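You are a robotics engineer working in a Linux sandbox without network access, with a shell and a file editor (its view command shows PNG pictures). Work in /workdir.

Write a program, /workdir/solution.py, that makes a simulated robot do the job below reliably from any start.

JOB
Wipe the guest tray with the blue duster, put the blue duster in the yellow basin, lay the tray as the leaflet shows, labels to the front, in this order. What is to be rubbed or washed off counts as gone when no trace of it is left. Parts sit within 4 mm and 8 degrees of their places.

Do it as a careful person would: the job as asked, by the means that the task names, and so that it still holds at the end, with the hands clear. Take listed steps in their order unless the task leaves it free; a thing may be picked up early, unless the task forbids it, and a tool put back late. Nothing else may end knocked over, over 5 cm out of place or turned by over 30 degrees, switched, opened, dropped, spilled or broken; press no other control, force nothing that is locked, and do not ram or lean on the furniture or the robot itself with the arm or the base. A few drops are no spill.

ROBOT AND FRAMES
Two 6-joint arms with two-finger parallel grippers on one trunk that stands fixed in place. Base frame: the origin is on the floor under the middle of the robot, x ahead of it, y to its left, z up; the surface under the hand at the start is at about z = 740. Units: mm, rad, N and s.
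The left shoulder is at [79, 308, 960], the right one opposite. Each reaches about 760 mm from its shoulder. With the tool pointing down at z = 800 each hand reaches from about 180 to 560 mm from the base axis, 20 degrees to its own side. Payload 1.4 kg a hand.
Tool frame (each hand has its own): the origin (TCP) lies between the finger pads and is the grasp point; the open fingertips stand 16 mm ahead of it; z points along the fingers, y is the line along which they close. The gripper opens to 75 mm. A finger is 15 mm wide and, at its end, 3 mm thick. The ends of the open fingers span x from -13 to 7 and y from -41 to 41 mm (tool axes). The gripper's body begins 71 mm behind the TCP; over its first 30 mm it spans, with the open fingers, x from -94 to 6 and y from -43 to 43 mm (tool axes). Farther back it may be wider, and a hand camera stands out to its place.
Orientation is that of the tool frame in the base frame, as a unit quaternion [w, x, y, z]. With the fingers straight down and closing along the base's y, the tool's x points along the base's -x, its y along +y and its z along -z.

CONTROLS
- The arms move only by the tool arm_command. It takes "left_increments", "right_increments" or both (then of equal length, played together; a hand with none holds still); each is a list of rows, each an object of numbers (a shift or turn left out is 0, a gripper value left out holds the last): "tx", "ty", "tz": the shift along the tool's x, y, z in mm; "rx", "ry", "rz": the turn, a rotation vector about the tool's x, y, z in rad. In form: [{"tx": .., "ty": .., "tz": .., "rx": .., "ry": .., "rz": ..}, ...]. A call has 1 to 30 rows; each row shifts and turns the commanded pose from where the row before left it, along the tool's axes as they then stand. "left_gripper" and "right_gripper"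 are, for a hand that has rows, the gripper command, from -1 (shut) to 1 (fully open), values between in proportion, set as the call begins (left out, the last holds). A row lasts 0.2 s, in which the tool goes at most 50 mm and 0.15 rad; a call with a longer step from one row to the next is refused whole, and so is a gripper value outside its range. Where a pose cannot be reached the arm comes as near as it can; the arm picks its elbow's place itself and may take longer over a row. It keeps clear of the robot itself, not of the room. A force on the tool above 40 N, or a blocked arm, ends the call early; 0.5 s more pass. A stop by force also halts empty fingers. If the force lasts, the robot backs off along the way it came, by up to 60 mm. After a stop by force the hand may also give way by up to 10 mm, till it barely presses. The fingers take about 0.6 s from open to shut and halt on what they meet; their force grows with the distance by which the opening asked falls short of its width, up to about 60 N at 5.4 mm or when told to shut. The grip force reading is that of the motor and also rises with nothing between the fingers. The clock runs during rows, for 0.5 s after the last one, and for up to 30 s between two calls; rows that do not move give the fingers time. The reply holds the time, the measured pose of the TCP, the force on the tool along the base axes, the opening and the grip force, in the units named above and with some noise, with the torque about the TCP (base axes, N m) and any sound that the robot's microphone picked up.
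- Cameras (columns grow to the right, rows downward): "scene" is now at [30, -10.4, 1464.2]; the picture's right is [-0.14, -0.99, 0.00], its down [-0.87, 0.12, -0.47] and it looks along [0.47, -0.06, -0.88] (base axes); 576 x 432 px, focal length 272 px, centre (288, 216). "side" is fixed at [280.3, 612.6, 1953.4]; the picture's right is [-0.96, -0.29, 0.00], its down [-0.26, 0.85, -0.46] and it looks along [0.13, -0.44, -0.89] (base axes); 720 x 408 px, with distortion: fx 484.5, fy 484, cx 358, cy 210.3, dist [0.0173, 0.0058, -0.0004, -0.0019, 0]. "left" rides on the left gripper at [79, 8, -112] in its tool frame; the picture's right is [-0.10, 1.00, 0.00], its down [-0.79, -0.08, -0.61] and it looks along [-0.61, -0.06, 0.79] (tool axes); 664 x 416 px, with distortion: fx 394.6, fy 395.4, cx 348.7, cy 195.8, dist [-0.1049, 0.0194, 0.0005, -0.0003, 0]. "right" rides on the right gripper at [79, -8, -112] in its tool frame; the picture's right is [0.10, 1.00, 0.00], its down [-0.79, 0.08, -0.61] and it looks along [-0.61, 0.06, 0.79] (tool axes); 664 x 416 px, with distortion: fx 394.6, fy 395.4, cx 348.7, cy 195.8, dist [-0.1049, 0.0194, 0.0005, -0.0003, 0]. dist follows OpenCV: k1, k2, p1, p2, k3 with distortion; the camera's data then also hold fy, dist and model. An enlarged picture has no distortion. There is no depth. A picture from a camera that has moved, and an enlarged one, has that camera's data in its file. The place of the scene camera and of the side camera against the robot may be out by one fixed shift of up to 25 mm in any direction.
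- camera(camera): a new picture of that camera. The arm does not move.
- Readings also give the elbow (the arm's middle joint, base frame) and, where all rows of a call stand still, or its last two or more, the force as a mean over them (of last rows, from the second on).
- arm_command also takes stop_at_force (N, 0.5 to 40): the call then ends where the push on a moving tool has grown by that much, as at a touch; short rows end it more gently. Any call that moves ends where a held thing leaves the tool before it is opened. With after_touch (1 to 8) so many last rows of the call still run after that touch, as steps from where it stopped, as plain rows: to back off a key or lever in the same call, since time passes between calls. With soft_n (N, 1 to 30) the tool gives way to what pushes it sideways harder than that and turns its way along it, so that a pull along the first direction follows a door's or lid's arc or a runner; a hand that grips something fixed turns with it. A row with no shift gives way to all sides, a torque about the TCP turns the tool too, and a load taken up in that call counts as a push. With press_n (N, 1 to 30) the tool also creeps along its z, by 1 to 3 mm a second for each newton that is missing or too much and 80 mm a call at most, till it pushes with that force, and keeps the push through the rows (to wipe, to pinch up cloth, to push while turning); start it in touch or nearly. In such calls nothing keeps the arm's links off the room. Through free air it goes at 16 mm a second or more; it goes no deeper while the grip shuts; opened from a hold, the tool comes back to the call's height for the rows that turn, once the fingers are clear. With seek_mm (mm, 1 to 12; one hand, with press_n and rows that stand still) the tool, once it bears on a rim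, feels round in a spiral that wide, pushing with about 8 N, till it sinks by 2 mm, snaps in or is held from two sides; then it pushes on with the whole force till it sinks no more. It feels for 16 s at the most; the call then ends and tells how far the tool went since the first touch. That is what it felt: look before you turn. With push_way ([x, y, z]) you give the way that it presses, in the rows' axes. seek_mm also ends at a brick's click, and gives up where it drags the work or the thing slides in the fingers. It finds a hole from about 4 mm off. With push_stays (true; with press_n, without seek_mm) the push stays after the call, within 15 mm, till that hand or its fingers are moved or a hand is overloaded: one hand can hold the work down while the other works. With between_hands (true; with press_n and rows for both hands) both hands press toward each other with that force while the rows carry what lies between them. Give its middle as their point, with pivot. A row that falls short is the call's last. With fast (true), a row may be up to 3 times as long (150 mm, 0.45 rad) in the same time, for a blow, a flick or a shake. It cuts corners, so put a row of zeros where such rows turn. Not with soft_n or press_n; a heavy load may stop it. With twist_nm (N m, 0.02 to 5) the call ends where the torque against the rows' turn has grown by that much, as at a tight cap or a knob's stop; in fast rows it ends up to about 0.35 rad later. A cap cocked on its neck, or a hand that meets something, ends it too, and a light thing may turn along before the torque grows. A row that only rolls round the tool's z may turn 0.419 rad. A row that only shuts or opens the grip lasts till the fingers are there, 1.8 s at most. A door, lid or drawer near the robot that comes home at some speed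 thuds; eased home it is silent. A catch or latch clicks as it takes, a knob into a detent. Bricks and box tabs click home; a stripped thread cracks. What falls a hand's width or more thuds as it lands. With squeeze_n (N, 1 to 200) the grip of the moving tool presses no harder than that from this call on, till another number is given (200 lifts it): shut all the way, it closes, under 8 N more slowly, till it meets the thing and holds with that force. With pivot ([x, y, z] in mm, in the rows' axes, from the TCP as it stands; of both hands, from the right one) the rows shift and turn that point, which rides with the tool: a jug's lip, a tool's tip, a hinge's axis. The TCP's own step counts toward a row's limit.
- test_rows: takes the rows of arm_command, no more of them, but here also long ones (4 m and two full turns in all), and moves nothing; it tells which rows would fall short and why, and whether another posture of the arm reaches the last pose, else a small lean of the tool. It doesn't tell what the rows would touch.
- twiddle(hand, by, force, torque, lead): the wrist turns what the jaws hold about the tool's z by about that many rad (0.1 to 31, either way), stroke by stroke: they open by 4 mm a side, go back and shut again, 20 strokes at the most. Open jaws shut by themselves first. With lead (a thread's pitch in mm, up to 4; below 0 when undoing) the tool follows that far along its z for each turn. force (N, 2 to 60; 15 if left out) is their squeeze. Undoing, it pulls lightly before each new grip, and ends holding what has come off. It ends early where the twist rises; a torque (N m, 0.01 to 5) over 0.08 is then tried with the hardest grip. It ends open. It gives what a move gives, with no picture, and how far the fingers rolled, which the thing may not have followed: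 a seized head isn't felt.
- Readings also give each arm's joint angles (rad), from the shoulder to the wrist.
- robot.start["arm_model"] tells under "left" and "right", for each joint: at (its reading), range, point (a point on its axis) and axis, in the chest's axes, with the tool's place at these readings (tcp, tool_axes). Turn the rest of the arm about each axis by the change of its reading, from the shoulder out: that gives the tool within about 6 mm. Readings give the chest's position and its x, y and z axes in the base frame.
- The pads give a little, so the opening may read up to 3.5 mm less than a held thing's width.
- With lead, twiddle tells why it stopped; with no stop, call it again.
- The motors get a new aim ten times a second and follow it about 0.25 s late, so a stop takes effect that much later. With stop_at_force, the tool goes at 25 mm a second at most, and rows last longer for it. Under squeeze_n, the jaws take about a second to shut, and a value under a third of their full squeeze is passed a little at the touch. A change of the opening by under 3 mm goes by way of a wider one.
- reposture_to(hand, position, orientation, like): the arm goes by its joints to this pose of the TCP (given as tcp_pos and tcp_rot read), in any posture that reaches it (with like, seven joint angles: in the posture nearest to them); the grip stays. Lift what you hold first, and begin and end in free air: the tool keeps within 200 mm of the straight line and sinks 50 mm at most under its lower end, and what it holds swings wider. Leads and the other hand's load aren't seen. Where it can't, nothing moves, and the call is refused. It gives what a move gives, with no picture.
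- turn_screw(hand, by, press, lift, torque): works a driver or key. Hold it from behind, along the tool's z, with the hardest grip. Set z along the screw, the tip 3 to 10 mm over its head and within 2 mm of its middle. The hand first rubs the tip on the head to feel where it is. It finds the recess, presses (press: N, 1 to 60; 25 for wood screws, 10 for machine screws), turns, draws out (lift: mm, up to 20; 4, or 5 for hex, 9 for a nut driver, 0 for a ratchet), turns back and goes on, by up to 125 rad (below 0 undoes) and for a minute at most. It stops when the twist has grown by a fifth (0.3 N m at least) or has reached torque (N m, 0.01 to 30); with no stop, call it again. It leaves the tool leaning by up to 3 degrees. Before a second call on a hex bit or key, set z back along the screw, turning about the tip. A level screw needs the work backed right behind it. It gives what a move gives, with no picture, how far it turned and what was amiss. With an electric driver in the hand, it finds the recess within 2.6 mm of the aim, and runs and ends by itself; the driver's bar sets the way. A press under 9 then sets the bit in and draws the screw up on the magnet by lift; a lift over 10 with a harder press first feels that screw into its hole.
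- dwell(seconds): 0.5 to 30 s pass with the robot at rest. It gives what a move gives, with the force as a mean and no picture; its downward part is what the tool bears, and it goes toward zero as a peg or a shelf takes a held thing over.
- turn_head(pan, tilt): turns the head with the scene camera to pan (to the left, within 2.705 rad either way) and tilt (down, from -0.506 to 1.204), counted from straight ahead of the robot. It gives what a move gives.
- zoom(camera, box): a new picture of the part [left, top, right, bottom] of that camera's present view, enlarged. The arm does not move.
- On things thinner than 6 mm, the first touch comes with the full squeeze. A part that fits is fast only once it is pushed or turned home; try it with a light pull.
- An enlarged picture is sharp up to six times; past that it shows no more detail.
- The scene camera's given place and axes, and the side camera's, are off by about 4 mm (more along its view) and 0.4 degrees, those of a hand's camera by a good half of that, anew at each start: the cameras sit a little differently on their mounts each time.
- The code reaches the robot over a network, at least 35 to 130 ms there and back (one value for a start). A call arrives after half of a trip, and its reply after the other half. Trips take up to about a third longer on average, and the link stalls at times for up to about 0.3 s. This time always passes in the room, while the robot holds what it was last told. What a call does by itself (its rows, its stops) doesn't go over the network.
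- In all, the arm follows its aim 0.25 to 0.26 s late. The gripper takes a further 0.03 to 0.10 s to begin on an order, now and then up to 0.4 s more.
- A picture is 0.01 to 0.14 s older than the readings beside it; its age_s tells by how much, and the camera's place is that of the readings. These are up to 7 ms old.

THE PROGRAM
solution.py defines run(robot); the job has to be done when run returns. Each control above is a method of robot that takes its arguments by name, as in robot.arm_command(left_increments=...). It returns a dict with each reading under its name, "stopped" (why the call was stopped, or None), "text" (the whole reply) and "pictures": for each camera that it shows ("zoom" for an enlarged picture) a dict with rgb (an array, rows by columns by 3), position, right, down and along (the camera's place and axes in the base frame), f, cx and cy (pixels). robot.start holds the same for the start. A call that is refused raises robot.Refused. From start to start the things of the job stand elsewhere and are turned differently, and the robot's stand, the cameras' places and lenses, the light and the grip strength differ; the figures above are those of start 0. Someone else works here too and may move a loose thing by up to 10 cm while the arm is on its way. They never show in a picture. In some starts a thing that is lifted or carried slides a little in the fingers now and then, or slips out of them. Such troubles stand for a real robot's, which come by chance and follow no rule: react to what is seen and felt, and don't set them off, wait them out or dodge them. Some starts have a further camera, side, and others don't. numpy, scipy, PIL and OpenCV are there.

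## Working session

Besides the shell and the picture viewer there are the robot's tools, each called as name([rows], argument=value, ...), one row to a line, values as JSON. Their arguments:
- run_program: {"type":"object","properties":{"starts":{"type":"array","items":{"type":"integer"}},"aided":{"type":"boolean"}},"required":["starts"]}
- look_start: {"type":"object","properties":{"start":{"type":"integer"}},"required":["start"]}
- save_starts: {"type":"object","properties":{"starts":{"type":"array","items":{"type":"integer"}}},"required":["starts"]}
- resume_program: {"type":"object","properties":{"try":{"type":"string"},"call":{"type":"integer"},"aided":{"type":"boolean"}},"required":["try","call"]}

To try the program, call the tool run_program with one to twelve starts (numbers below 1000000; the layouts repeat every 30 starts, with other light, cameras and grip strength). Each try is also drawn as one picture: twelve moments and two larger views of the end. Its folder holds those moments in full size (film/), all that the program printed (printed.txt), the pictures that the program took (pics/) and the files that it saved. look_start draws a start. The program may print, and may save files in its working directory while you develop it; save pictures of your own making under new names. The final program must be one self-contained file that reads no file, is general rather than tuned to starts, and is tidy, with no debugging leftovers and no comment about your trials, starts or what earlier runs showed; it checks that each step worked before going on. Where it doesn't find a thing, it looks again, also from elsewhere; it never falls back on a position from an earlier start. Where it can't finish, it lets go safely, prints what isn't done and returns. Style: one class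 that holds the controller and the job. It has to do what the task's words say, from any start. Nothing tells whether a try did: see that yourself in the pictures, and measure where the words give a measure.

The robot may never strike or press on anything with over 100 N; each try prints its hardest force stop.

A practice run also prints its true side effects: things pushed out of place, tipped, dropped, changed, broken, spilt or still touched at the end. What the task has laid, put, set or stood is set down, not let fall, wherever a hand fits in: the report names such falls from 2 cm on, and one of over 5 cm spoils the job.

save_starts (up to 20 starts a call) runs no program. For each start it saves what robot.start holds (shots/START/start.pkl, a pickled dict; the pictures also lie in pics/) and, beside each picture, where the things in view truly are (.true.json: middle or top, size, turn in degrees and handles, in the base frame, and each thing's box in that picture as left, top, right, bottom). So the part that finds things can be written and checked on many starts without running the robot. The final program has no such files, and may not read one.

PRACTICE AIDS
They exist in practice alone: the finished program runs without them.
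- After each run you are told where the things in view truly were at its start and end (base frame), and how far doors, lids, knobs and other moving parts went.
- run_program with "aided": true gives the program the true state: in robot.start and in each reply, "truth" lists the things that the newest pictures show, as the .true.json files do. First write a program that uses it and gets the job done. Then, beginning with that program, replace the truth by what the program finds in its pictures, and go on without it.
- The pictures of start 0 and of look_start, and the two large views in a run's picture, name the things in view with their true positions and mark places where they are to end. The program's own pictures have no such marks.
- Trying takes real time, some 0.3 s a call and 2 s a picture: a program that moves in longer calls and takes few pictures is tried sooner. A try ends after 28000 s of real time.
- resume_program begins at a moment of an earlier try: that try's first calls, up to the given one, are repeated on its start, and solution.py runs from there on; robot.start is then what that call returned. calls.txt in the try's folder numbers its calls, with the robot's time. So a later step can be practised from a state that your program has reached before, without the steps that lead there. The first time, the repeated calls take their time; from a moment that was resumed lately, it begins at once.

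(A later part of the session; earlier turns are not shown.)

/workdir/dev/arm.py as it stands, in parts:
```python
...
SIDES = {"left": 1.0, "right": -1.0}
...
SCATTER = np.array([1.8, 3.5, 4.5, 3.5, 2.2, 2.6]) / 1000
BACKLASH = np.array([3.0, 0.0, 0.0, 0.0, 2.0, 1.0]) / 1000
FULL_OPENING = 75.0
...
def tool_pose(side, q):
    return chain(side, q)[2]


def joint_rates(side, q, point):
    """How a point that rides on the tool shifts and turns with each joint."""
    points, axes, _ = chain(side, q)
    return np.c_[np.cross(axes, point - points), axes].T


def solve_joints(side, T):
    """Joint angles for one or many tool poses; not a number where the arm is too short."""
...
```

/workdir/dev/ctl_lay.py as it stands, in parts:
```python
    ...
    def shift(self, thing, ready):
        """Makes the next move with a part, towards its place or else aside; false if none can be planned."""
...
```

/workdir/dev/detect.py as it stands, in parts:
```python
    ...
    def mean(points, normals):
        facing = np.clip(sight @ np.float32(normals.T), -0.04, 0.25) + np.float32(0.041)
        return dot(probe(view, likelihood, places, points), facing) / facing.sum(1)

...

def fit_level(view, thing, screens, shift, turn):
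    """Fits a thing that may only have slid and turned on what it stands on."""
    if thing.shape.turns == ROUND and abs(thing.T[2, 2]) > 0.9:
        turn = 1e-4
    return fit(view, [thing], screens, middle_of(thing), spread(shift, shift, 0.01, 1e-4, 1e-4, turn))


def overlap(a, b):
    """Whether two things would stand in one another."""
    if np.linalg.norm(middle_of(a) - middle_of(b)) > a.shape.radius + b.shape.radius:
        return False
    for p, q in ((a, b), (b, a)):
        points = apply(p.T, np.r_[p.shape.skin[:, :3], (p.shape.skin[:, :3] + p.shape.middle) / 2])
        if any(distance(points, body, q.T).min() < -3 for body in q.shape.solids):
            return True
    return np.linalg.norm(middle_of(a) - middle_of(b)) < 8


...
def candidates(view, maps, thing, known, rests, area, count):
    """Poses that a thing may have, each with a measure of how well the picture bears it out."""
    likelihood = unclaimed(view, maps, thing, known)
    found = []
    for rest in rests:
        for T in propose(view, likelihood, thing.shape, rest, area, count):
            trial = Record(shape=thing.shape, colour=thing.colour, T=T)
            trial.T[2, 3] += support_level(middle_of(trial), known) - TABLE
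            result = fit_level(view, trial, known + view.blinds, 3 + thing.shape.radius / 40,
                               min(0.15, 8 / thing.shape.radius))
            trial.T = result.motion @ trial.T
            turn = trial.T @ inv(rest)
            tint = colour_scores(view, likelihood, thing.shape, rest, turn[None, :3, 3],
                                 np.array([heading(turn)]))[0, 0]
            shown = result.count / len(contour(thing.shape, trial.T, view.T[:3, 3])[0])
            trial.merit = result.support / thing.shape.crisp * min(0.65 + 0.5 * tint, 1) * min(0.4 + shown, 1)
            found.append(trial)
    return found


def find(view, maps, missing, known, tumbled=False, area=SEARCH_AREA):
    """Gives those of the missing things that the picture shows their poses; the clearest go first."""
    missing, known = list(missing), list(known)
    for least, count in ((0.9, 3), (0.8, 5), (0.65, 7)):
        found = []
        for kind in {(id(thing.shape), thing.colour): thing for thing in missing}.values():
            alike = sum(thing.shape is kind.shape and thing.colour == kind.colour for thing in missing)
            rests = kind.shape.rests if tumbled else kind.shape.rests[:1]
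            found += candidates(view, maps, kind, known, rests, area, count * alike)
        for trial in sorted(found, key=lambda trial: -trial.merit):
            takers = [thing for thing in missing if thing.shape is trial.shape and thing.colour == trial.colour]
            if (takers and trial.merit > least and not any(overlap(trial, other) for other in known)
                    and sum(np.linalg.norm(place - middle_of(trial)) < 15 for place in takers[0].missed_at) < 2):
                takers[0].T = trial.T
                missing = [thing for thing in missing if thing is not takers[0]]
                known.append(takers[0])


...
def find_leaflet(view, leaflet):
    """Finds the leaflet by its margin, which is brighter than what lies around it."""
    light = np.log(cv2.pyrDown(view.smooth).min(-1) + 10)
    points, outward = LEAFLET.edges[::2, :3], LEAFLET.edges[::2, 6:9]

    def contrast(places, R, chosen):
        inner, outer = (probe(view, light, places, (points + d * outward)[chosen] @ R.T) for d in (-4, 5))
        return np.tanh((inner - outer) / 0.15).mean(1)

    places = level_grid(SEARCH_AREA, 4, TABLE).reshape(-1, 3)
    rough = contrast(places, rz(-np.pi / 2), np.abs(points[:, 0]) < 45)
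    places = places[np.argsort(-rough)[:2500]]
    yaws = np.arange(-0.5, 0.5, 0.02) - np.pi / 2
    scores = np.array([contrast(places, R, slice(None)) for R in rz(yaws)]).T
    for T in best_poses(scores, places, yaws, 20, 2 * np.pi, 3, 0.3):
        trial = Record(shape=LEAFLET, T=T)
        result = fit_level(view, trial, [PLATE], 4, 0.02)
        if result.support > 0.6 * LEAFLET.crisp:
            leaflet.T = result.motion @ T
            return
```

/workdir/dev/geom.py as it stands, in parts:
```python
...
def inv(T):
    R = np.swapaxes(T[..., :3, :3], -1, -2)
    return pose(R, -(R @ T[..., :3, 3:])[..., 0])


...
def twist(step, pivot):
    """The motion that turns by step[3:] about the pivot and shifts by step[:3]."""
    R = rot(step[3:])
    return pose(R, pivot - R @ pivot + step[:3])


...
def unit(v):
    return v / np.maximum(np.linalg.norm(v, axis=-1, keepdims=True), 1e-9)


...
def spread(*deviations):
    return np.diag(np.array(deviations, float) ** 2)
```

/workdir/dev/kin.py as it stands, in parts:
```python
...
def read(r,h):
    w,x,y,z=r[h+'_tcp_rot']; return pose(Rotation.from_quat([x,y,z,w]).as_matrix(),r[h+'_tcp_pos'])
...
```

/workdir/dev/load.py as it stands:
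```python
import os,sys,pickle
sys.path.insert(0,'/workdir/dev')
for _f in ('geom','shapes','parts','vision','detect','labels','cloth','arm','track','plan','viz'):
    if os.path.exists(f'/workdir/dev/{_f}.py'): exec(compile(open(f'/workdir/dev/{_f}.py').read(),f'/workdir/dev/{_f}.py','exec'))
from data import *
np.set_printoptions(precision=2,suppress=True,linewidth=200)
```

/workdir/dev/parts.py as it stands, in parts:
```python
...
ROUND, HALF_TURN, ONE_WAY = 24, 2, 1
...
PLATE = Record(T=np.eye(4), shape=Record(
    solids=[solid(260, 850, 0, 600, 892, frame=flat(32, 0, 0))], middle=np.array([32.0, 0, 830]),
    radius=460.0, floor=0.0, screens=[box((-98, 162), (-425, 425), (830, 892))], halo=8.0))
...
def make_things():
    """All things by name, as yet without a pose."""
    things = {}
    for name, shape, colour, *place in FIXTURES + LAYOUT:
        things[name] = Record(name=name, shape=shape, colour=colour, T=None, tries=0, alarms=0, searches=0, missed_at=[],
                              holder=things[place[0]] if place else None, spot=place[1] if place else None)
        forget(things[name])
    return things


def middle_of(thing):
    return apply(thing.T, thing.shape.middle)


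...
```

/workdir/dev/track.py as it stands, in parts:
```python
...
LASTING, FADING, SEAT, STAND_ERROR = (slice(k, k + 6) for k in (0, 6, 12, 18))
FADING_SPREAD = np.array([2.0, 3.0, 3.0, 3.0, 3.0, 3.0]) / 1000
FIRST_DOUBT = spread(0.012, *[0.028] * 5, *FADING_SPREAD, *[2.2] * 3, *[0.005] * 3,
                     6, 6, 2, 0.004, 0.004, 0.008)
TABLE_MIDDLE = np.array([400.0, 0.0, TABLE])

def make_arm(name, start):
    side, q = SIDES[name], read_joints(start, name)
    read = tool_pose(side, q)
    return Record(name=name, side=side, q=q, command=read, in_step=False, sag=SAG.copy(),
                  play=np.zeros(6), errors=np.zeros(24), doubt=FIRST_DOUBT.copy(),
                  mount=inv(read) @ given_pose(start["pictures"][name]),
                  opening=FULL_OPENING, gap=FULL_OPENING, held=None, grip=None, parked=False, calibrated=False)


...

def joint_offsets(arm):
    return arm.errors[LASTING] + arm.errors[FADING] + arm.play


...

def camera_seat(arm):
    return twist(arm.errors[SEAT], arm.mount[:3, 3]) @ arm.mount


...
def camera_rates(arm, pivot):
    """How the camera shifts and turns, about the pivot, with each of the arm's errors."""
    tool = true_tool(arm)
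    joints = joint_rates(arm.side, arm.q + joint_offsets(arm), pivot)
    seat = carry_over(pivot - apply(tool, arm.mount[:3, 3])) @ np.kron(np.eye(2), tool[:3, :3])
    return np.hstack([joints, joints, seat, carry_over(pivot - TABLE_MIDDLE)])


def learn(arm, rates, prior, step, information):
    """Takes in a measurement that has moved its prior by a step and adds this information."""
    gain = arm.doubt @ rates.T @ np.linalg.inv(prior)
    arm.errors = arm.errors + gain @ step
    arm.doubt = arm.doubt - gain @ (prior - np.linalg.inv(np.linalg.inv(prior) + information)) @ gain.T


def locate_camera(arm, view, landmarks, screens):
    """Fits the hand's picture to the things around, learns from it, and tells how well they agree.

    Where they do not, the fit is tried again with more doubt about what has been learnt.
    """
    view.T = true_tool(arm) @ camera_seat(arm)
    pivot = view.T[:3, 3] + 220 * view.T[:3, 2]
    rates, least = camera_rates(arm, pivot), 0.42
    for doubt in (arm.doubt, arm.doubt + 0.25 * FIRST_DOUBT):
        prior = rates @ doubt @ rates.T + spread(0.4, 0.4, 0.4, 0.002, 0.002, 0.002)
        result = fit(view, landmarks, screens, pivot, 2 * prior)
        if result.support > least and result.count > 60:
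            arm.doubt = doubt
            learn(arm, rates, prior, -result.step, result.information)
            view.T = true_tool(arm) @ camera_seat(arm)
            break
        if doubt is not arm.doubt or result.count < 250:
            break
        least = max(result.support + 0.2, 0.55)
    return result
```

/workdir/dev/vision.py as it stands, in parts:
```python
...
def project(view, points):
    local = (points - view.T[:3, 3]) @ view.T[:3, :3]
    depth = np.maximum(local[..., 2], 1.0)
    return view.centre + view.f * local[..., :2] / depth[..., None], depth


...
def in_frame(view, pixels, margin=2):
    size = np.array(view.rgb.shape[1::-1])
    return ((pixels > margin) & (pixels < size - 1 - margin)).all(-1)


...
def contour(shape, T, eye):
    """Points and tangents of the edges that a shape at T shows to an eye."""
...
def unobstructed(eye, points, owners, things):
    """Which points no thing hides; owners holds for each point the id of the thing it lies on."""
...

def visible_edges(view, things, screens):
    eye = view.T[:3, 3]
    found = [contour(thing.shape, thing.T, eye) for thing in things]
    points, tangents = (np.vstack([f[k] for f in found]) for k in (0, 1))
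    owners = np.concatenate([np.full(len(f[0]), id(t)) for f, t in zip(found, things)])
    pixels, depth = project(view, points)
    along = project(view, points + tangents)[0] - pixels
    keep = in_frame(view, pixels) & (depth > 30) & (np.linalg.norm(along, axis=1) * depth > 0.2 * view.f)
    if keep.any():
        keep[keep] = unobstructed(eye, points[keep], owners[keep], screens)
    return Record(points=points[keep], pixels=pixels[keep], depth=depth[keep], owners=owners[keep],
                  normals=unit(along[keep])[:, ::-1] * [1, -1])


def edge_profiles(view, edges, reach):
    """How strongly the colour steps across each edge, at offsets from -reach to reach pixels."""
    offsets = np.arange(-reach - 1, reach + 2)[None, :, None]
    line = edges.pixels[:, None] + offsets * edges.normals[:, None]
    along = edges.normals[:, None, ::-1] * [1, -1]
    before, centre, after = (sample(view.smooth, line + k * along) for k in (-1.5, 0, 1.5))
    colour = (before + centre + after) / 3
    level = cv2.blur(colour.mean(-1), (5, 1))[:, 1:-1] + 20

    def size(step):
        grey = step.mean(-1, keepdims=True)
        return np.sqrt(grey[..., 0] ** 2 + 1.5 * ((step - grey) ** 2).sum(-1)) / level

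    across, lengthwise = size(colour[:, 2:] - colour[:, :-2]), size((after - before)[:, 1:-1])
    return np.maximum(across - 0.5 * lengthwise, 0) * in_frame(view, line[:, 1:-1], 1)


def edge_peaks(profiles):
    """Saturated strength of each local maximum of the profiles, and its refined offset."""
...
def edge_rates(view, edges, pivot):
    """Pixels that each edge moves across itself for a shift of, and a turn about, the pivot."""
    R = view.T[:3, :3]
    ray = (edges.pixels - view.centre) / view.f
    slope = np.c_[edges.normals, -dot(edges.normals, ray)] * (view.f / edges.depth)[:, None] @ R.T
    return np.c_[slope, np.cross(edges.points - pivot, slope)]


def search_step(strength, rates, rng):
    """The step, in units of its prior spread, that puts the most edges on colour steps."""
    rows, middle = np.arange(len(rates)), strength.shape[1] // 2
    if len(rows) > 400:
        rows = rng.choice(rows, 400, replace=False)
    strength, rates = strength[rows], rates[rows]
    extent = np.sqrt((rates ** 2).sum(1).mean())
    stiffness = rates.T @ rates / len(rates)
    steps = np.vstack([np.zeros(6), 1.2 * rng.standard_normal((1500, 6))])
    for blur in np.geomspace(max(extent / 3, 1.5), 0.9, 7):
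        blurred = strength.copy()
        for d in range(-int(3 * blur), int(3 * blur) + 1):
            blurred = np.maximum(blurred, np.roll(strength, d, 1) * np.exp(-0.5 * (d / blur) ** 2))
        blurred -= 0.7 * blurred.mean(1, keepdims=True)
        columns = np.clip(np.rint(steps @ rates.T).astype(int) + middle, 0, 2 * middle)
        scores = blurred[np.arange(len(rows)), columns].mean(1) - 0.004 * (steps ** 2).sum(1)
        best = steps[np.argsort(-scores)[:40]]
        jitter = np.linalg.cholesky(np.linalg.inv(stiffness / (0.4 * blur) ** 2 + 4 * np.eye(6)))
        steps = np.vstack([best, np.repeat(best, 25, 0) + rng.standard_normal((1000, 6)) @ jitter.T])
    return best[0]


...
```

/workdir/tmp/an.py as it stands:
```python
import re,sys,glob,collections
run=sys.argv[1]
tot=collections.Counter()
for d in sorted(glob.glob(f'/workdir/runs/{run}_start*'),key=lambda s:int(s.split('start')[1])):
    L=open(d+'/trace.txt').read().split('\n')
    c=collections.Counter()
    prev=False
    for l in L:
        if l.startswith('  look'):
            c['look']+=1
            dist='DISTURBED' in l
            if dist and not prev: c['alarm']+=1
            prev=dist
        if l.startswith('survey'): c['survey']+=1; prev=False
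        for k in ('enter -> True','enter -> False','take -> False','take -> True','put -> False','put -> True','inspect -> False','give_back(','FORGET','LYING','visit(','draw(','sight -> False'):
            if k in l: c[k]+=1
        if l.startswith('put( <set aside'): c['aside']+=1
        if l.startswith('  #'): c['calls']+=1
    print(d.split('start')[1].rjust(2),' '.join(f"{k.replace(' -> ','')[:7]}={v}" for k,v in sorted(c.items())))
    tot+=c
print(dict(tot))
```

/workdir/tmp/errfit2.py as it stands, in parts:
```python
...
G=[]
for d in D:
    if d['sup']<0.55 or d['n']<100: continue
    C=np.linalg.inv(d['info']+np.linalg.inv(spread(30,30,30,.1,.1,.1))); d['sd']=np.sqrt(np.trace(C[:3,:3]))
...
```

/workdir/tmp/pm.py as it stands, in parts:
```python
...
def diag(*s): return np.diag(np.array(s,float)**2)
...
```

```bash
cd /workdir; sed -i "s/    if d\['sup'\]<0.55 or d\['n'\]<100: continue/    if d['sup']<0.55 or d['n']<100 or not np.isfinite(d['q']).all(): continue/" tmp/errfit2.py; time ./py ../tmp/errfit2.py
```

```text
2783 2307
[] 2210 [1.37 1.26 1.34 5.24 5.9  3.86] [1.37 2.74 7.22]
    off mean [ 0.1 14.  -0.6 -1.  -5.9  2.1] sd [ 6.4  6.2  6.9 33.2 22.3 37.2]
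    mount mean [ 0.9 -0.2 -3.7 -1.4 -0.2  0.2] sd [1.8 1.6 3.  3.  3.3 1.1]
    base mean [  2.8  -2.6   0.9   0.3 -15.2   0.4] sd [8.2 4.  2.3 2.4 6.  1.7]
['dir'] 2210 [1.35 1.19 1.31 5.09 5.85 3.66] [1.22 2.65 7.31]
    dir mean [-2.3 -0.9 -0.6 -1.  -1.5 -0.9] sd [0.8 0.4 0.3 0.8 0.7 0.6]
['flex'] 2210 [1.35 1.2  1.3  4.77 5.48 3.83] [1.28 2.6  7.45]
    flex mean [ 0.   0.9  0.2  7.6 14.9 -0. ] sd [0.  0.3 0.8 2.2 7.8 0. ]
['load'] 2210 [1.36 1.24 1.33 4.88 5.65 3.83] [1.35 2.66 7.27]
    load mean [ 0.   0.4  0.   2.9  2.6 -0. ] sd [0.  0.2 0.2 1.2 1.8 0. ]
['gain'] 2210 [1.33 1.21 1.31 4.88 5.55 3.79] [1.28 2.65 7.36]
    gain mean [-1.5  1.  -4.4 -6.4 -6.  -0.2] sd [2.  2.3 1.4 3.1 4.2 0.6]
['sin'] 2210 [1.32 1.21 1.31 4.86 5.5  3.84] [1.28 2.6  7.33]
    sin mean [-0.7  0.6 -3.7 -1.7 -6.5 -0.3  1.7 -0.6  4.6  6.9 -0.4 -0.2] sd [1.9 3.3 3.9 3.7 4.5 0.9 5.2 5.3 1.7 6.  6.4 1.2]
['len'] 2210 [1.32 1.19 1.32 5.14 5.89 3.85] [1.3  2.61 7.19]
    len mean [-0.6 -1.2 -1.7 -0.1] sd [0.5 0.5 1.2 0.7]
['tilt'] 2210 [1.35 1.22 1.31 5.19 5.84 3.87] [1.33 2.63 7.22]
    tilt mean [ 0.4 -0.2 -0.7 -0.5 -0.3 -0.1  0.8 11.5 -1.7  0.2] sd [4.6 0.9 1.6 2.7 3.2 2.  4.1 6.1 3.1 0.6]
['dir', 'flex'] 2210 [1.33 1.13 1.28 4.71 5.47 3.63] [1.13 2.5  7.5 ]
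    dir mean [-2.2 -0.9 -0.4 -0.9 -1.4 -1. ] sd [0.7 0.3 0.3 0.7 0.6 0.6]
    flex mean [ 0.   0.8  0.2  6.7 12.1 -0. ] sd [0.  0.3 0.7 2.3 7.7 0. ]
['dir', 'flex', 'load'] 2210 [1.32 1.13 1.28 4.7  5.44 3.63] [1.11 2.51 7.55]
    dir mean [-2.2 -0.9 -0.4 -1.  -1.2 -1. ] sd [0.7 0.3 0.2 0.7 0.6 0.6]
    flex mean [ 0.   0.8  0.1  3.7  5.1 -0. ] sd [0.  0.3 0.7 3.2 8.4 0. ]
    load mean [ 0.  -0.   0.1  1.6  1.9 -0. ] sd [0.  0.2 0.2 1.2 1.5 0. ]
['dir', 'flex', 'gain'] 2210 [1.3  1.12 1.28 4.71 5.43 3.58] [1.11 2.49 7.36]
    dir mean [-2.2 -0.9 -0.4 -1.  -1.4 -0.8] sd [0.6 0.3 0.3 0.7 0.7 0.6]
    flex mean [ 0.   0.7 -0.4  7.5  5.7 -0. ] sd [0.  1.2 1.1 2.5 5.4 0. ]
    gain mean [-1.1 -1.7 -1.6  0.2 -3.9 -0.2] sd [1.6 7.3 2.1 3.  3.3 0.6]
['dir', 'flex', 'sin', 'sin2'] 2210 [1.29 1.12 1.28 4.69 5.39 3.61] [1.11 2.43 7.35]
['dir', 'flex', 'tilt', 'len'] 2210 [1.3  1.1  1.28 4.68 5.4  3.61] [1.11 2.45 7.47]
['dir', 'flex', 'tool'] 2210 [1.33 1.13 1.28 4.72 5.47 3.63] [1.13 2.51 7.5 ]
    dir mean [-2.2 -0.9 -0.4 -0.9 -1.3 -1. ] sd [0.7 0.3 0.3 0.7 0.6 0.6]
    flex mean [ 0.   0.8  0.2  6.6 11.9 -0. ] sd [0.  0.3 0.8 2.4 8.1 0. ]
    tool mean [ 0.5 -0.  -0.8 -1.2 -0.7  1.2] sd [ 1.1  1.1  1.8  3.   2.9 17.5]
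['dir', 'flex'] 2210 [1.33 1.13 1.28 4.71 5.47 3.63] [1.13 2.5  7.5 ]
    off mean [-0.  -0.9  2.8 -0.4 -6.1  2.1] sd [ 6.1  9.   7.6 33.1 21.6 37.1]
    mount mean [ 0.9 -0.2 -1.2 -1.2 -0.7  0.2] sd [1.9 1.6 2.9 2.9 3.1 1. ]
    base mean [  3.2  -2.7   1.5  -0.5 -14.2   0.4] sd [8.1 4.1 2.3 2.5 5.3 1.7]
real	0m8.451s
user	0m8.029s
sys	0m0.133s
```

```bash
cd /workdir
cat > tmp/errfit3.py <<'E'
from errfit2 import *
np.set_printoptions(precision=2,linewidth=200,suppress=True)
for d in G:
    q=d['q']; side=SIDES[d['h']]; d['r']=np.linalg.norm(tool_pose(side,q)[:2,3]-[60,300*side]); d['tilt']=np.arccos(-tool_pose(side,q)[2,2])
print(np.percentile([d['r'] for d in G],[5,50,80,95,99]))
keys=sorted({(d['s'],d['h']) for d in G})
def solve(S,use,mean,sg):
    A=[np.hstack([d['F'][u][0] for u in use]) for d in S]; w=np.ones(len(S))
    for it in range(3):
        H=sum(k*a.T@d['W']@a for a,d,k in zip(A,S,w))+np.diag(1/sg**2); b=sum(k*a.T@d['W']@(d['y']-a@mean) for a,d,k in zip(A,S,w)); th=mean+np.linalg.solve(H,b)
        w=np.array([1/(1+(d['y']-a@th)@d['W']@(d['y']-a@th)/20) for a,d in zip(A,S)])
    return th,np.linalg.inv(H)
def test(use,em=6):
    sg=np.concatenate([G[0]['F'][u][1] for u in use]); mean=np.zeros(len(sg))
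    for it in range(em):
        R=[solve([d for d in G if (d['s'],d['h'])==k][::3],use,mean,sg) for k in keys]
        TH=np.array([r[0] for r in R]); mean=mean+1.5*(TH.mean(0)-mean); sg=np.sqrt(TH.var(0)+np.mean([np.diag(r[1]) for r in R],0))
    res=[];res2=[]
    for k in keys:
        S=[d for d in G if (d['s'],d['h'])==k]
        th=solve([d for d in S if d['r']<450][:10],use,mean,sg)[0]
        res+=[d['y']-np.hstack([d['F'][u][0] for u in use])@th for d in S if d['r']>540 and d['sd']<2]
        res2+=[d['y']-np.hstack([d['F'][u][0] for u in use])@th for d in S if d['r']<540 and d['sd']<1]
    for r in (res,res2):
        r=np.array(r)*[1,1,1,1e3,1e3,1e3]; print(use[3:],em,len(r),'med',np.median(r,0),'mad',1.48*np.median(abs(r-np.median(r,0)),0))
    k=0
    for u in use if em else ():
        n=len(G[0]['F'][u][1]); sc=np.where(np.array(G[0]['F'][u][1])<.5,1000,1); print('   ',u,(mean[k:k+n]*sc).round(1),(sg[k:k+n]*sc).round(1)); k+=n
B=['off','mount','base']
test(B+['dir'],0); test(B+['dir'],12); test(B+['dir','flex'],12); test(B+['dir','flex','len'],12)
print(np.percentile([d['tq'] for d in G],[5,50,95],axis=0))
E
time ./py ../tmp/errfit3.py; cat py; python3 tmp/an.py 019 | tail -30
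```

```text
2783 2307
[254.49 397.   471.52 533.49 568.64]
['dir'] 0 98 med [-1.    0.95 -2.15  5.14  4.18 -0.33] mad [1.46 2.35 1.44 5.84 5.89 4.01]
['dir'] 0 2117 med [-0.19  0.33 -0.32  1.54 -0.32  0.89] mad [1.05 1.35 0.94 4.82 4.38 3.17]
['dir'] 12 98 med [-0.48  0.66 -2.01  4.12  5.65 -0.04] mad [1.39 1.8  1.29 5.49 6.13 3.66]
['dir'] 12 2117 med [-0.21  0.34 -0.23  0.83  0.7   0.78] mad [0.99 1.21 0.79 4.41 4.47 3.  ]
    off [ 1.2 17.7 -1.8 -1.6 -6.   2.3] [ 6.   4.2  6.1 33.6 21.9 38. ]
    mount [ 0.8 -0.3 -4.  -1.7  0.1  0.2] [1.8 1.5 3.2 3.  2.8 4.2]
    base [  3.   -3.1   1.8   0.4 -17.4  -0.6] [8.5 4.1 2.3 1.6 5.  2.9]
    dir [-2.1 -1.  -0.6 -0.8 -1.7 -0.9] [0.7 0.3 0.2 0.4 0.5 0.4]
['dir', 'flex'] 12 98 med [-0.08  0.65 -0.2   0.3   1.09 -0.1 ] mad [1.38 1.6  1.3  4.2  5.78 4.05]
['dir', 'flex'] 12 2117 med [-0.18  0.34 -0.17  0.57  0.37  0.75] mad [0.95 1.19 0.66 3.65 3.6  2.94]
    off [ 1.2  4.2  0.7 -1.5 -6.1  2.3] [ 5.7  3.2  5.8 33.5 21.4 38. ]
    mount [ 0.8 -0.2 -1.1 -1.2 -0.7  0.2] [1.8 1.5 3.  2.7 2.9 4.2]
    base [  3.5  -3.1   3.3   0.3 -16.6  -0.6] [8.5 4.2 2.2 1.5 4.3 2.9]
    dir [-2.  -0.9 -0.4 -0.8 -1.3 -1. ] [0.6 0.2 0.2 0.4 0.5 0.4]
    flex [ 0.   0.8  0.5  7.2 17.1 -0. ] [ 1.   0.1  0.4  1.5  2.8 15. ]
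['dir', 'flex', 'len'] 12 98 med [ 0.36  0.22 -0.6   0.74  1.74 -0.07] mad [1.43 1.35 1.19 4.35 5.9  3.97]
['dir', 'flex', 'len'] 12 2117 med [-0.13  0.3  -0.18  0.5   0.5   0.75] mad [0.94 1.17 0.67 3.58 3.61 2.97]
    off [ 1.7  7.  -0.  -3.5 -6.1  2.8] [ 5.7  3.2  5.7 33.5 21.3 37.8]
    mount [ 0.8 -0.2 -0.8 -1.2 -0.7  0.2] [1.8 1.5 3.  2.7 2.8 4.2]
    base [  3.6  -3.1   3.7   0.2 -16.3  -0.7] [8.4 4.1 2.  1.6 4.5 2.8]
    dir [-2.  -0.9 -0.4 -0.9 -1.3 -1. ] [0.6 0.2 0.2 0.3 0.5 0.4]
    flex [ 0.   0.7  0.6  6.2 18.2 -0. ] [ 1.   0.1  0.4  1.4  2.7 15. ]
    len [-0.8 -0.  -1.1 -0.1] [0.4 0.4 0.9 0.7]
[[ 0.    4.65  3.72 -0.1  -0.2  -0.  ]
 [ 0.    9.14  4.63  0.05 -0.01  0.  ]
 [ 0.   12.21  5.29  0.6   0.19  0.  ]]
#!/bin/bash
cd /workdir/dev; PYTHONPATH=/workdir/dev:$PYTHONPATH OPENBLAS_NUM_THREADS=1 exec python3 "$@"
 0 FORGET=15 LYING=1 alarm=10 aside=17 calls=3405 enterFa=127 enterTr=11 inspect=11 look=922 putFals=36 putTrue=34 sightFa=10 survey=42 takeFal=10 takeTru=34 visit(=27
 1 FORGET=9 LYING=1 alarm=18 aside=15 calls=1005 enterFa=7 enterTr=12 give_ba=1 inspect=17 look=311 putFals=22 putTrue=30 sightFa=3 survey=31 takeFal=6 takeTru=35 visit(=15
 2 FORGET=5 alarm=8 aside=8 calls=1153 enterFa=10 enterTr=16 inspect=8 look=336 putFals=10 putTrue=30 sightFa=5 survey=29 takeFal=16 takeTru=30 visit(=19
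 3 FORGET=10 LYING=2 alarm=5 aside=9 calls=706 enterFa=3 enterTr=14 inspect=1 look=235 putFals=1 putTrue=29 sightFa=9 survey=27 takeFal=8 takeTru=29 visit(=15
 4 FORGET=2 alarm=8 aside=3 calls=830 enterFa=5 enterTr=15 inspect=9 look=253 putFals=11 putTrue=25 sightFa=2 survey=20 takeFal=6 takeTru=25 visit(=9
 5 FORGET=6 LYING=1 alarm=10 aside=16 calls=1674 enterFa=37 enterTr=12 inspect=8 look=499 putFals=17 putTrue=35 sightFa=3 survey=32 takeFal=7 takeTru=37 visit(=17
 6 FORGET=12 LYING=2 alarm=14 aside=16 calls=1637 enterFa=14 enterTr=19 inspect=20 look=494 putFals=25 putTrue=44 sightFa=8 survey=42 takeFal=16 takeTru=46 visit(=25
 7 FORGET=5 LYING=2 alarm=1 aside=11 calls=1090 enterFa=18 enterTr=10 inspect=7 look=311 putFals=12 putTrue=26 sightFa=3 survey=15 takeFal=6 takeTru=28 visit(=10
 8 FORGET=2 alarm=16 aside=20 calls=903 enterFa=2 enterTr=11 inspect=19 look=303 putFals=19 putTrue=37 sightFa=1 survey=25 takeFal=10 takeTru=37 visit(=10
 9 FORGET=2 alarm=12 aside=3 calls=875 enterFa=4 enterTr=16 inspect=12 look=263 putFals=12 putTrue=26 sightFa=1 survey=25 takeFal=3 takeTru=26 visit(=18
10 FORGET=6 LYING=1 alarm=7 aside=4 calls=820 enterFa=9 enterTr=13 inspect=4 look=270 putFals=5 putTrue=24 sightFa=6 survey=25 takeFal=18 takeTru=24 visit(=21
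12 FORGET=1 alarm=8 aside=7 calls=901 enterFa=2 enterTr=18 inspect=4 look=288 putFals=4 putTrue=31 sightFa=1 survey=17 takeFal=8 takeTru=31 visit(=23
{'calls': 14999, 'survey': 330, 'look': 4485, 'FORGET': 75, 'sight -> False': 52, 'take -> False': 114, 'visit(': 209, 'take -> True': 382, 'alarm': 117, 'inspect -> False': 120, 'put -> False': 174, 'put -> True': 371, 'aside': 129, 'enter -> False': 238, 'enter -> True': 167, 'LYING': 10, 'give_back(': 1}
real	0m6.871s
user	0m6.579s
sys	0m0.116s
```

```bash
cd /workdir; cp -r dev tmp/dev019; python3 - <<'E'
import re
p='dev/vision.py'; s=open(p).read()
a=s.index('def visible_edges'); b=s.index('def edge_profiles')
s=s[:a]+'''def visible_edges(view, things, screens):
    """The edges that the picture should show, each with the number of its thing."""
    eye = view.T[:3, 3]
    found = [contour(thing.shape, thing.T, eye) for thing in things]
    points, tangents = (np.vstack([f[k] for f in found]) for k in (0, 1))
    numbers = np.repeat(np.arange(len(things)), [len(f[0]) for f in found])
    pixels, depth = project(view, points)
    along = project(view, points + tangents)[0] - pixels
    keep = in_frame(view, pixels) & (depth > 30) & (np.linalg.norm(along, axis=1) * depth > 0.2 * view.f)
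    if keep.any():
        keep[keep] = unobstructed(eye, points[keep], np.array([id(thing) for thing in things])[numbers[keep]], screens)
    return Record(points=points[keep], pixels=pixels[keep], depth=depth[keep], numbers=numbers[keep],
                  normals=unit(along[keep])[:, ::-1] * [1, -1])


'''+s[b:]
a=s.index('def search_step')
s=s[:a]+'''def reach_of(rates):
    """Pixels by which most edges move for a step as large as expected."""
    return np.percentile(np.linalg.norm(rates, axis=1), 80) if len(rates) > 12 else 0.0


def search_step(strength, rates, rng):
    """The step, in units of its prior spread, that puts the most edges on colour steps."""
    size, middle = rates.shape[1], strength.shape[1] // 2
    if reach_of(rates) < 1.5:
        return np.zeros(size)
    rows = rng.permutation(len(rates))[:65 * size]
    strength, rates = strength[rows], rates[rows]
    extent = np.sqrt((rates ** 2).sum(1).mean())
    stiffness = rates.T @ rates / len(rates)
    steps = np.vstack([np.zeros(size), 1.2 * rng.standard_normal((40 * size ** 2, size))])
    for blur in np.geomspace(max(extent / 3, 1.5), 0.9, size + 1):
        blurred = strength.copy()
        for d in range(-int(3 * blur), int(3 * blur) + 1):
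            blurred = np.maximum(blurred, np.roll(strength, d, 1) * np.exp(-0.5 * (d / blur) ** 2))
        blurred -= 0.7 * blurred.mean(1, keepdims=True)
        columns = np.clip(np.rint(steps @ rates.T).astype(int) + middle, 0, 2 * middle)
        scores = blurred[np.arange(len(rows)), columns].mean(1) - 0.024 * (steps ** 2).mean(1)
        best = steps[np.argsort(-scores)[:size ** 2]]
        jitter = np.linalg.cholesky(np.linalg.inv(stiffness / (0.4 * blur) ** 2 + 4 * np.eye(size)))
        steps = np.vstack([best, np.repeat(best, 25, 0) + rng.standard_normal((25 * len(best), size)) @ jitter.T])
    return best[0]


def refine_step(strength, offset, rates, noise, width, gone, step):
    """Improves a step, which adds to one gone before, by the colour steps next to the edges."""
    rows = np.arange(len(rates))
    for _ in range(5):
        match = strength / (1 + ((offset - (rates @ step)[:, None]) / width) ** 2) ** 2
        column = match.argmax(1)
        weight = match[rows, column] / noise / 3
        certainty = rates.T @ (rates * weight[:, None]) + np.eye(len(step))
        step = np.linalg.solve(certainty, rates.T @ (weight * offset[rows, column]) - gone)
    return step, certainty


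def level_spread(thing, shift):
    """The spread of sliding and turning for a thing whose ends may be off by a shift."""
    round_one = thing.shape.turns == ROUND and abs(thing.T[2, 2]) > 0.9
    return np.array([shift, shift, 1e-4 if round_one else shift / max(0.7 * thing.shape.radius, 40)])


def fit(view, things, screens, pivot, prior, loose=False):
    """Moves the things as one body until their edges lie on the picture's.

    The prior is the covariance of a shift of, and a turn about, the pivot. If they are loose, each
    may also slide and turn by itself as far as its doubt allows. The result holds the common step
    and what the picture tells of it (information), the share of the edges that was found (support),
    and for each thing its own pose, doubt, support and count of edges.
    """
    rng = np.random.default_rng(0)
    root = np.linalg.cholesky(prior)
    moved = [Record(shape=thing.shape, T=thing.T) for thing in things]
    others = [s for s in screens if not any(s is thing for thing in things)]
    spreads = np.array([level_spread(thing, thing.doubt) for thing in things if loose]).reshape(-1, 3)
    gone = np.zeros(6 + spreads.size)
    result = Record(step=np.zeros(6), information=np.zeros((6, 6)), support=0.0, count=0, motion=np.eye(4),
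                    each=[Record(T=thing.T, doubt=np.inf, support=0.0, count=0) for thing in things])
    for stage, scale, width in (("all", 1.0, 2.5), ("all", 0.25, 2.5), ("each", 1.0, 1.5), ("each", 0.0, 1.0)):
        edges = visible_edges(view, moved, moved + others)
        if len(edges.points) < 12:
            break
        rates = np.zeros((len(edges.points), len(gone)))
        rates[:, :6] = edge_rates(view, edges, pivot + result.step[:3]) @ root
        groups = [(edges.numbers >= 0, slice(0, 6))] if stage == "all" else []
        for k in np.unique(edges.numbers) if loose and stage == "each" else ():
            groups.append((edges.numbers == k, slice(6 + 3 * k, 9 + 3 * k)))
            rates[groups[-1]] = edge_rates(view, edges, middle_of(moved[k]))[groups[-1][0]][:, [0, 1, 5]] * spreads[k]
        extent = scale * max((reach_of(rates[group]) for group in groups), default=0.0)
        strength, offset = edge_peaks(edge_profiles(view, edges, int(min(3 * extent, 120)) + 7))
        step = np.zeros(len(gone))
        for rows, columns in groups:
            step[columns] = scale * search_step(strength[rows], scale * rates[rows, columns], rng)
        noise = 0.5 ** 2 + (0.3 * view.f / edges.depth) ** 2
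        step, certainty = refine_step(strength, offset, rates, noise, width, gone, step)
        gone += step
        found = (strength * np.exp(-(offset - (rates @ step)[:, None]) ** 2 / (4 * noise[:, None]))).max(1)
        left = np.linalg.inv(certainty)
        result.step, result.support, result.count = root @ gone[:6], found.mean(), len(found)
        result.information = np.linalg.inv(root @ left[:6, :6] @ root.T) - np.linalg.inv(prior)
        result.motion = twist(result.step, pivot)
        for k, (thing, copy, own) in enumerate(zip(things, moved, result.each)):
            if loose:
                x, y, turn = gone[6 + 3 * k:9 + 3 * k] * spreads[k]
                own.T = twist(np.array([x, y, 0, 0, 0, turn]), middle_of(thing)) @ thing.T
                own.doubt = thing.doubt * np.sqrt(np.diag(left)[6 + 3 * k:8 + 3 * k].max())
            copy.T = result.motion @ own.T
            own.count = np.count_nonzero(edges.numbers == k)
            own.support = found[edges.numbers == k].sum() / max(own.count, 1)
    return result


'''
open(p,'w').write(s)

p='dev/detect.py'; s=open(p).read()
a=s.index('def fit_level'); b=s.index('def overlap')
s=s[:a]+'''def fit_level(view, thing, screens, shift):
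    """Fits a thing that may only have slid and turned on what it stands on."""
    x, y, turn = level_spread(thing, shift)
    return fit(view, [thing], screens, middle_of(thing), spread(x, y, 0.01, 1e-4, 1e-4, turn))


'''+s[b:]
s=s.replace('''known + view.blinds, 3 + thing.shape.radius / 40,
                               min(0.15, 8 / thing.shape.radius))''','''known + view.blinds, 4 + thing.shape.radius / 60)''')
s=s.replace('fit_level(view, trial, [PLATE], 4, 0.02)','fit_level(view, trial, [PLATE], 4.0)')
s=s.replace('takers[0].T = trial.T\n','takers[0].T, takers[0].doubt = trial.T, 2.5\n')
open(p,'w').write(s)

p='dev/track.py'; s=open(p).read()
s=s.replace('''FIRST_DOUBT = spread(0.012, *[0.028] * 5, *FADING_SPREAD, *[2.2] * 3, *[0.005] * 3,
                     6, 6, 2, 0.004, 0.004, 0.008)
''','''FIRST_ERRORS = np.r_[0, 0.004, [0] * 10, 0.8, 0, -1.1, 0, 0, 0, 3.5, 0, 3.3, 0, -0.0166, 0]
FIRST_DOUBT = spread(0.008, 0.007, 0.009, 0.033, 0.028, 0.035, *FADING_SPREAD, 2, 2, 3, *[0.004] * 3,
                     9, 7, 2.5, 0.003, 0.005, 0.005)
''')
s=s.replace('errors=np.zeros(24)','errors=FIRST_ERRORS.copy()')
a=s.index('def joint_offsets'); b=s.index('def camera_seat')
s=s[:a]+'''def true_joints(arm, q=None):
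    """The angles that the joints truly have at these readings, or at the present ones."""
    q = arm.q if q is None else q
    return q + arm.errors[LASTING] + arm.errors[FADING] + arm.play + bending(q)


def true_tool(arm, q=None):
    return twist(arm.errors[STAND_ERROR], TABLE_MIDDLE) @ tool_pose(arm.side, true_joints(arm, q))


def readings_for(arm, T):
    """The joint readings at which the tool truly has this pose, or each of these."""
    angles = solve_joints(arm.side, inv(twist(arm.errors[STAND_ERROR], TABLE_MIDDLE)) @ T)
    q = 2 * angles - true_joints(arm, angles)
    return q + angles - true_joints(arm, q)


'''+s[b:]
s=s.replace('joint_rates(arm.side, arm.q + joint_offsets(arm), pivot)','joint_rates(arm.side, true_joints(arm), pivot)')
a=s.index('def locate_camera')
s=s[:a]+'''def locate_camera(arm, view, landmarks):
    """Fits the hand's picture to the things around, learns from it, and tells how well they agree.

    Where they do not, the fit is tried again with more doubt about what has been learnt.
    """
    view.T = true_tool(arm) @ camera_seat(arm)
    pivot = view.T[:3, 3] + 220 * view.T[:3, 2]
    rates, least, results = camera_rates(arm, pivot), 0.42, []
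    for doubt in (arm.doubt, arm.doubt + 0.25 * FIRST_DOUBT):
        prior = rates @ doubt @ rates.T + spread(0.4, 0.4, 0.4, 0.002, 0.002, 0.002)
        result = fit(view, landmarks, view.screens, pivot, 2 * prior, loose=True)
        result.placed = result.support > least and result.count > 30
        if result.placed:
            arm.doubt = doubt
            learn(arm, rates, prior, -result.step, result.information)
            view.T = inv(result.motion) @ view.T
            return result
        results.append(result)
        if result.count < 120:
            break
        least = max(result.support + 0.2, 0.55)
    return results[0]


'''
open(p,'w').write(s)

p='dev/arm.py'; s=open(p).read()
s=s.replace('np.array([3.0, 0.0, 0.0, 0.0, 2.0, 1.0]) / 1000','np.array([2.4, 0.9, 0.4, 0.8, 1.5, 1.0]) / 1000')
s=s.replace('''def joint_rates(''','''def bending(q):
    """How far the joints give under the arm's weight, beyond what their readings show."""
    upper, fore, wrist = np.moveaxis(np.cumsum(q[..., 1:4], -1), -1, 0)
    loads = np.stack([np.sin(upper), np.sin(fore - 0.24), np.sin(wrist), np.sin(q[..., 4]) * np.cos(wrist)], -1)
    return loads @ np.array([[0, 6.4, 0, 0, 0, 0], [0, 3.9, 2.4, 0, 0, 0], [0, 1.4, 0.9, 12.2, 0, 0],
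                             [0, 0, 0, 0, 11.1, 0]]) / 1000


def joint_rates(''',1)
open(p,'w').write(s)
p='dev/parts.py'; s=open(p).read()
s=s.replace('T=None, tries=0, alarms=0, searches=0, missed_at=[],\n                              holder','T=None, doubt=2.5,\n                              tries=0, alarms=0, searches=0, missed_at=[],\n                              holder')
open(p,'w').write(s)
E
cat dev/load.py; cat > tmp/t.py <<'E'
from errfit2 import *
np.set_printoptions(precision=2,suppress=True)
print(np.abs(np.array([bending(d['q'])*1000-d['tq']*[0,.8,.5,7.2,17.1,0] for d in G[::20]])).max(0))
E
./py ../tmp/t.py; cat tmp/det.py; cat tmp/both.sh
```

```text
import os,sys,pickle
sys.path.insert(0,'/workdir/dev')
for _f in ('geom','shapes','parts','vision','detect','labels','cloth','arm','track','plan','viz'):
    if os.path.exists(f'/workdir/dev/{_f}.py'): exec(compile(open(f'/workdir/dev/{_f}.py').read(),f'/workdir/dev/{_f}.py','exec'))
from data import *
np.set_printoptions(precision=2,suppress=True,linewidth=200)
2783 2307
[0.   0.06 0.02 0.18 0.01 0.  ]
from load import *
NAME={'guest tray':'tray','teak bottle stand':'bottle stand','teak carton rack':'carton rack','dental kit carton':'dental kit','vanity kit carton':'vanity kit','shower cap carton':'shower cap','grey soap dish':'soap dish','wrapped guest soap':'soap','teak coaster':'coaster','tooth glass':'glass','shampoo miniature':'shampoo','conditioner miniature':'conditioner','shower gel miniature':'shower gel','body lotion miniature':'body lotion','basin':'basin'}
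def survey(s):
    m=mosaic(s); v=make_view(m,shifted(given_pose(m),[0,0,0])); W=make_things(); t0=time.time()
    maps=colour_maps(v,table_colour(v)); find_tray(v,maps,W['tray']); t1=time.time()
    known=lambda:[t for t in W.values() if t.T is not None]
    find_leaflet(v,W['leaflet']); find(v,maps,[W['basin']],known()); t2=time.time()
    find(v,maps,[t for t in W.values() if t.T is None and t.name!='leaflet'],known()); t3=time.time()
    return v,W,(t1-t0,t2-t1,t3-t2)
def compare(s,W):
    A=[];B=[];N=[];Y=[]
    for n,t in truth(s).items():
        if n not in NAME: continue
        c=np.array(t.get('centre',t.get('top'))[:2]); C=[o for o in W.values() if (o.name==NAME[n] or NAME[n] in('coaster','glass') and NAME[n] in o.name) and o.T is not None]
        if not C: continue
        o=min(C,key=lambda o:np.linalg.norm(o.T[:2,3]-c)); A.append(o.T[:2,3]);B.append(c);N.append(o.name);Y.append(0 if o.shape.turns==ROUND else np.degrees(wrap(heading(o.T)-np.radians(t['yaw']),np.pi)))
    A=np.array(A);B=np.array(B); d=B-A; ok=np.linalg.norm(d-np.median(d,0),axis=1)<12
    a=A-A[ok].mean(0); b=B-B[ok].mean(0); z=((b[ok]@[1,1j])*np.conj(a[ok]@[1,1j])).sum(); e=np.abs((b@[1,1j])-(a@[1,1j])*z/abs(z))
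    return 'shift %s scale %.4f rms %.1f'%(np.median(d,0).round(),abs(z)/(a[ok]**2).sum(),np.sqrt((e[ok]**2).mean())),[(n,round(x,1),round(y)) for n,x,y in zip(N,e.tolist(),Y) if x>2.5 or abs(y)>2.5]
if __name__=='__main__':
  for s in map(int,sys.argv[1:]):
    v,W,t=survey(s); print(s,np.round(t,1),'missing',[o.name for o in W.values() if o.T is None],*compare(s,W),'weak',[(o.name,np.round(o.info,2).tolist()) for o in W.values() if o.T is not None and len(o.info)>1 and o.info[0]<0.85],flush=True)
    pickle.dump((v.T,{n:(o.T,getattr(o,'info',None)) for n,o in W.items()}),open(f'/workdir/tmp/w{s}.pkl','wb'))
#!/bin/bash
# usage: both.sh script n...   (splits the starts over two processes)
S=$1; shift; A=(); B=(); i=0
for n in "$@"; do if (( i % 2 == 0 )); then A+=($n); else B+=($n); fi; i=$((i+1)); done
/workdir/py ../tmp/$S "${A[@]}" > /tmp/o0.txt 2>&1 &
/workdir/py ../tmp/$S "${B[@]}" > /tmp/o1.txt 2>&1; wait
cat /tmp/o0.txt /tmp/o1.txt | sort -n -s -k1,1
```

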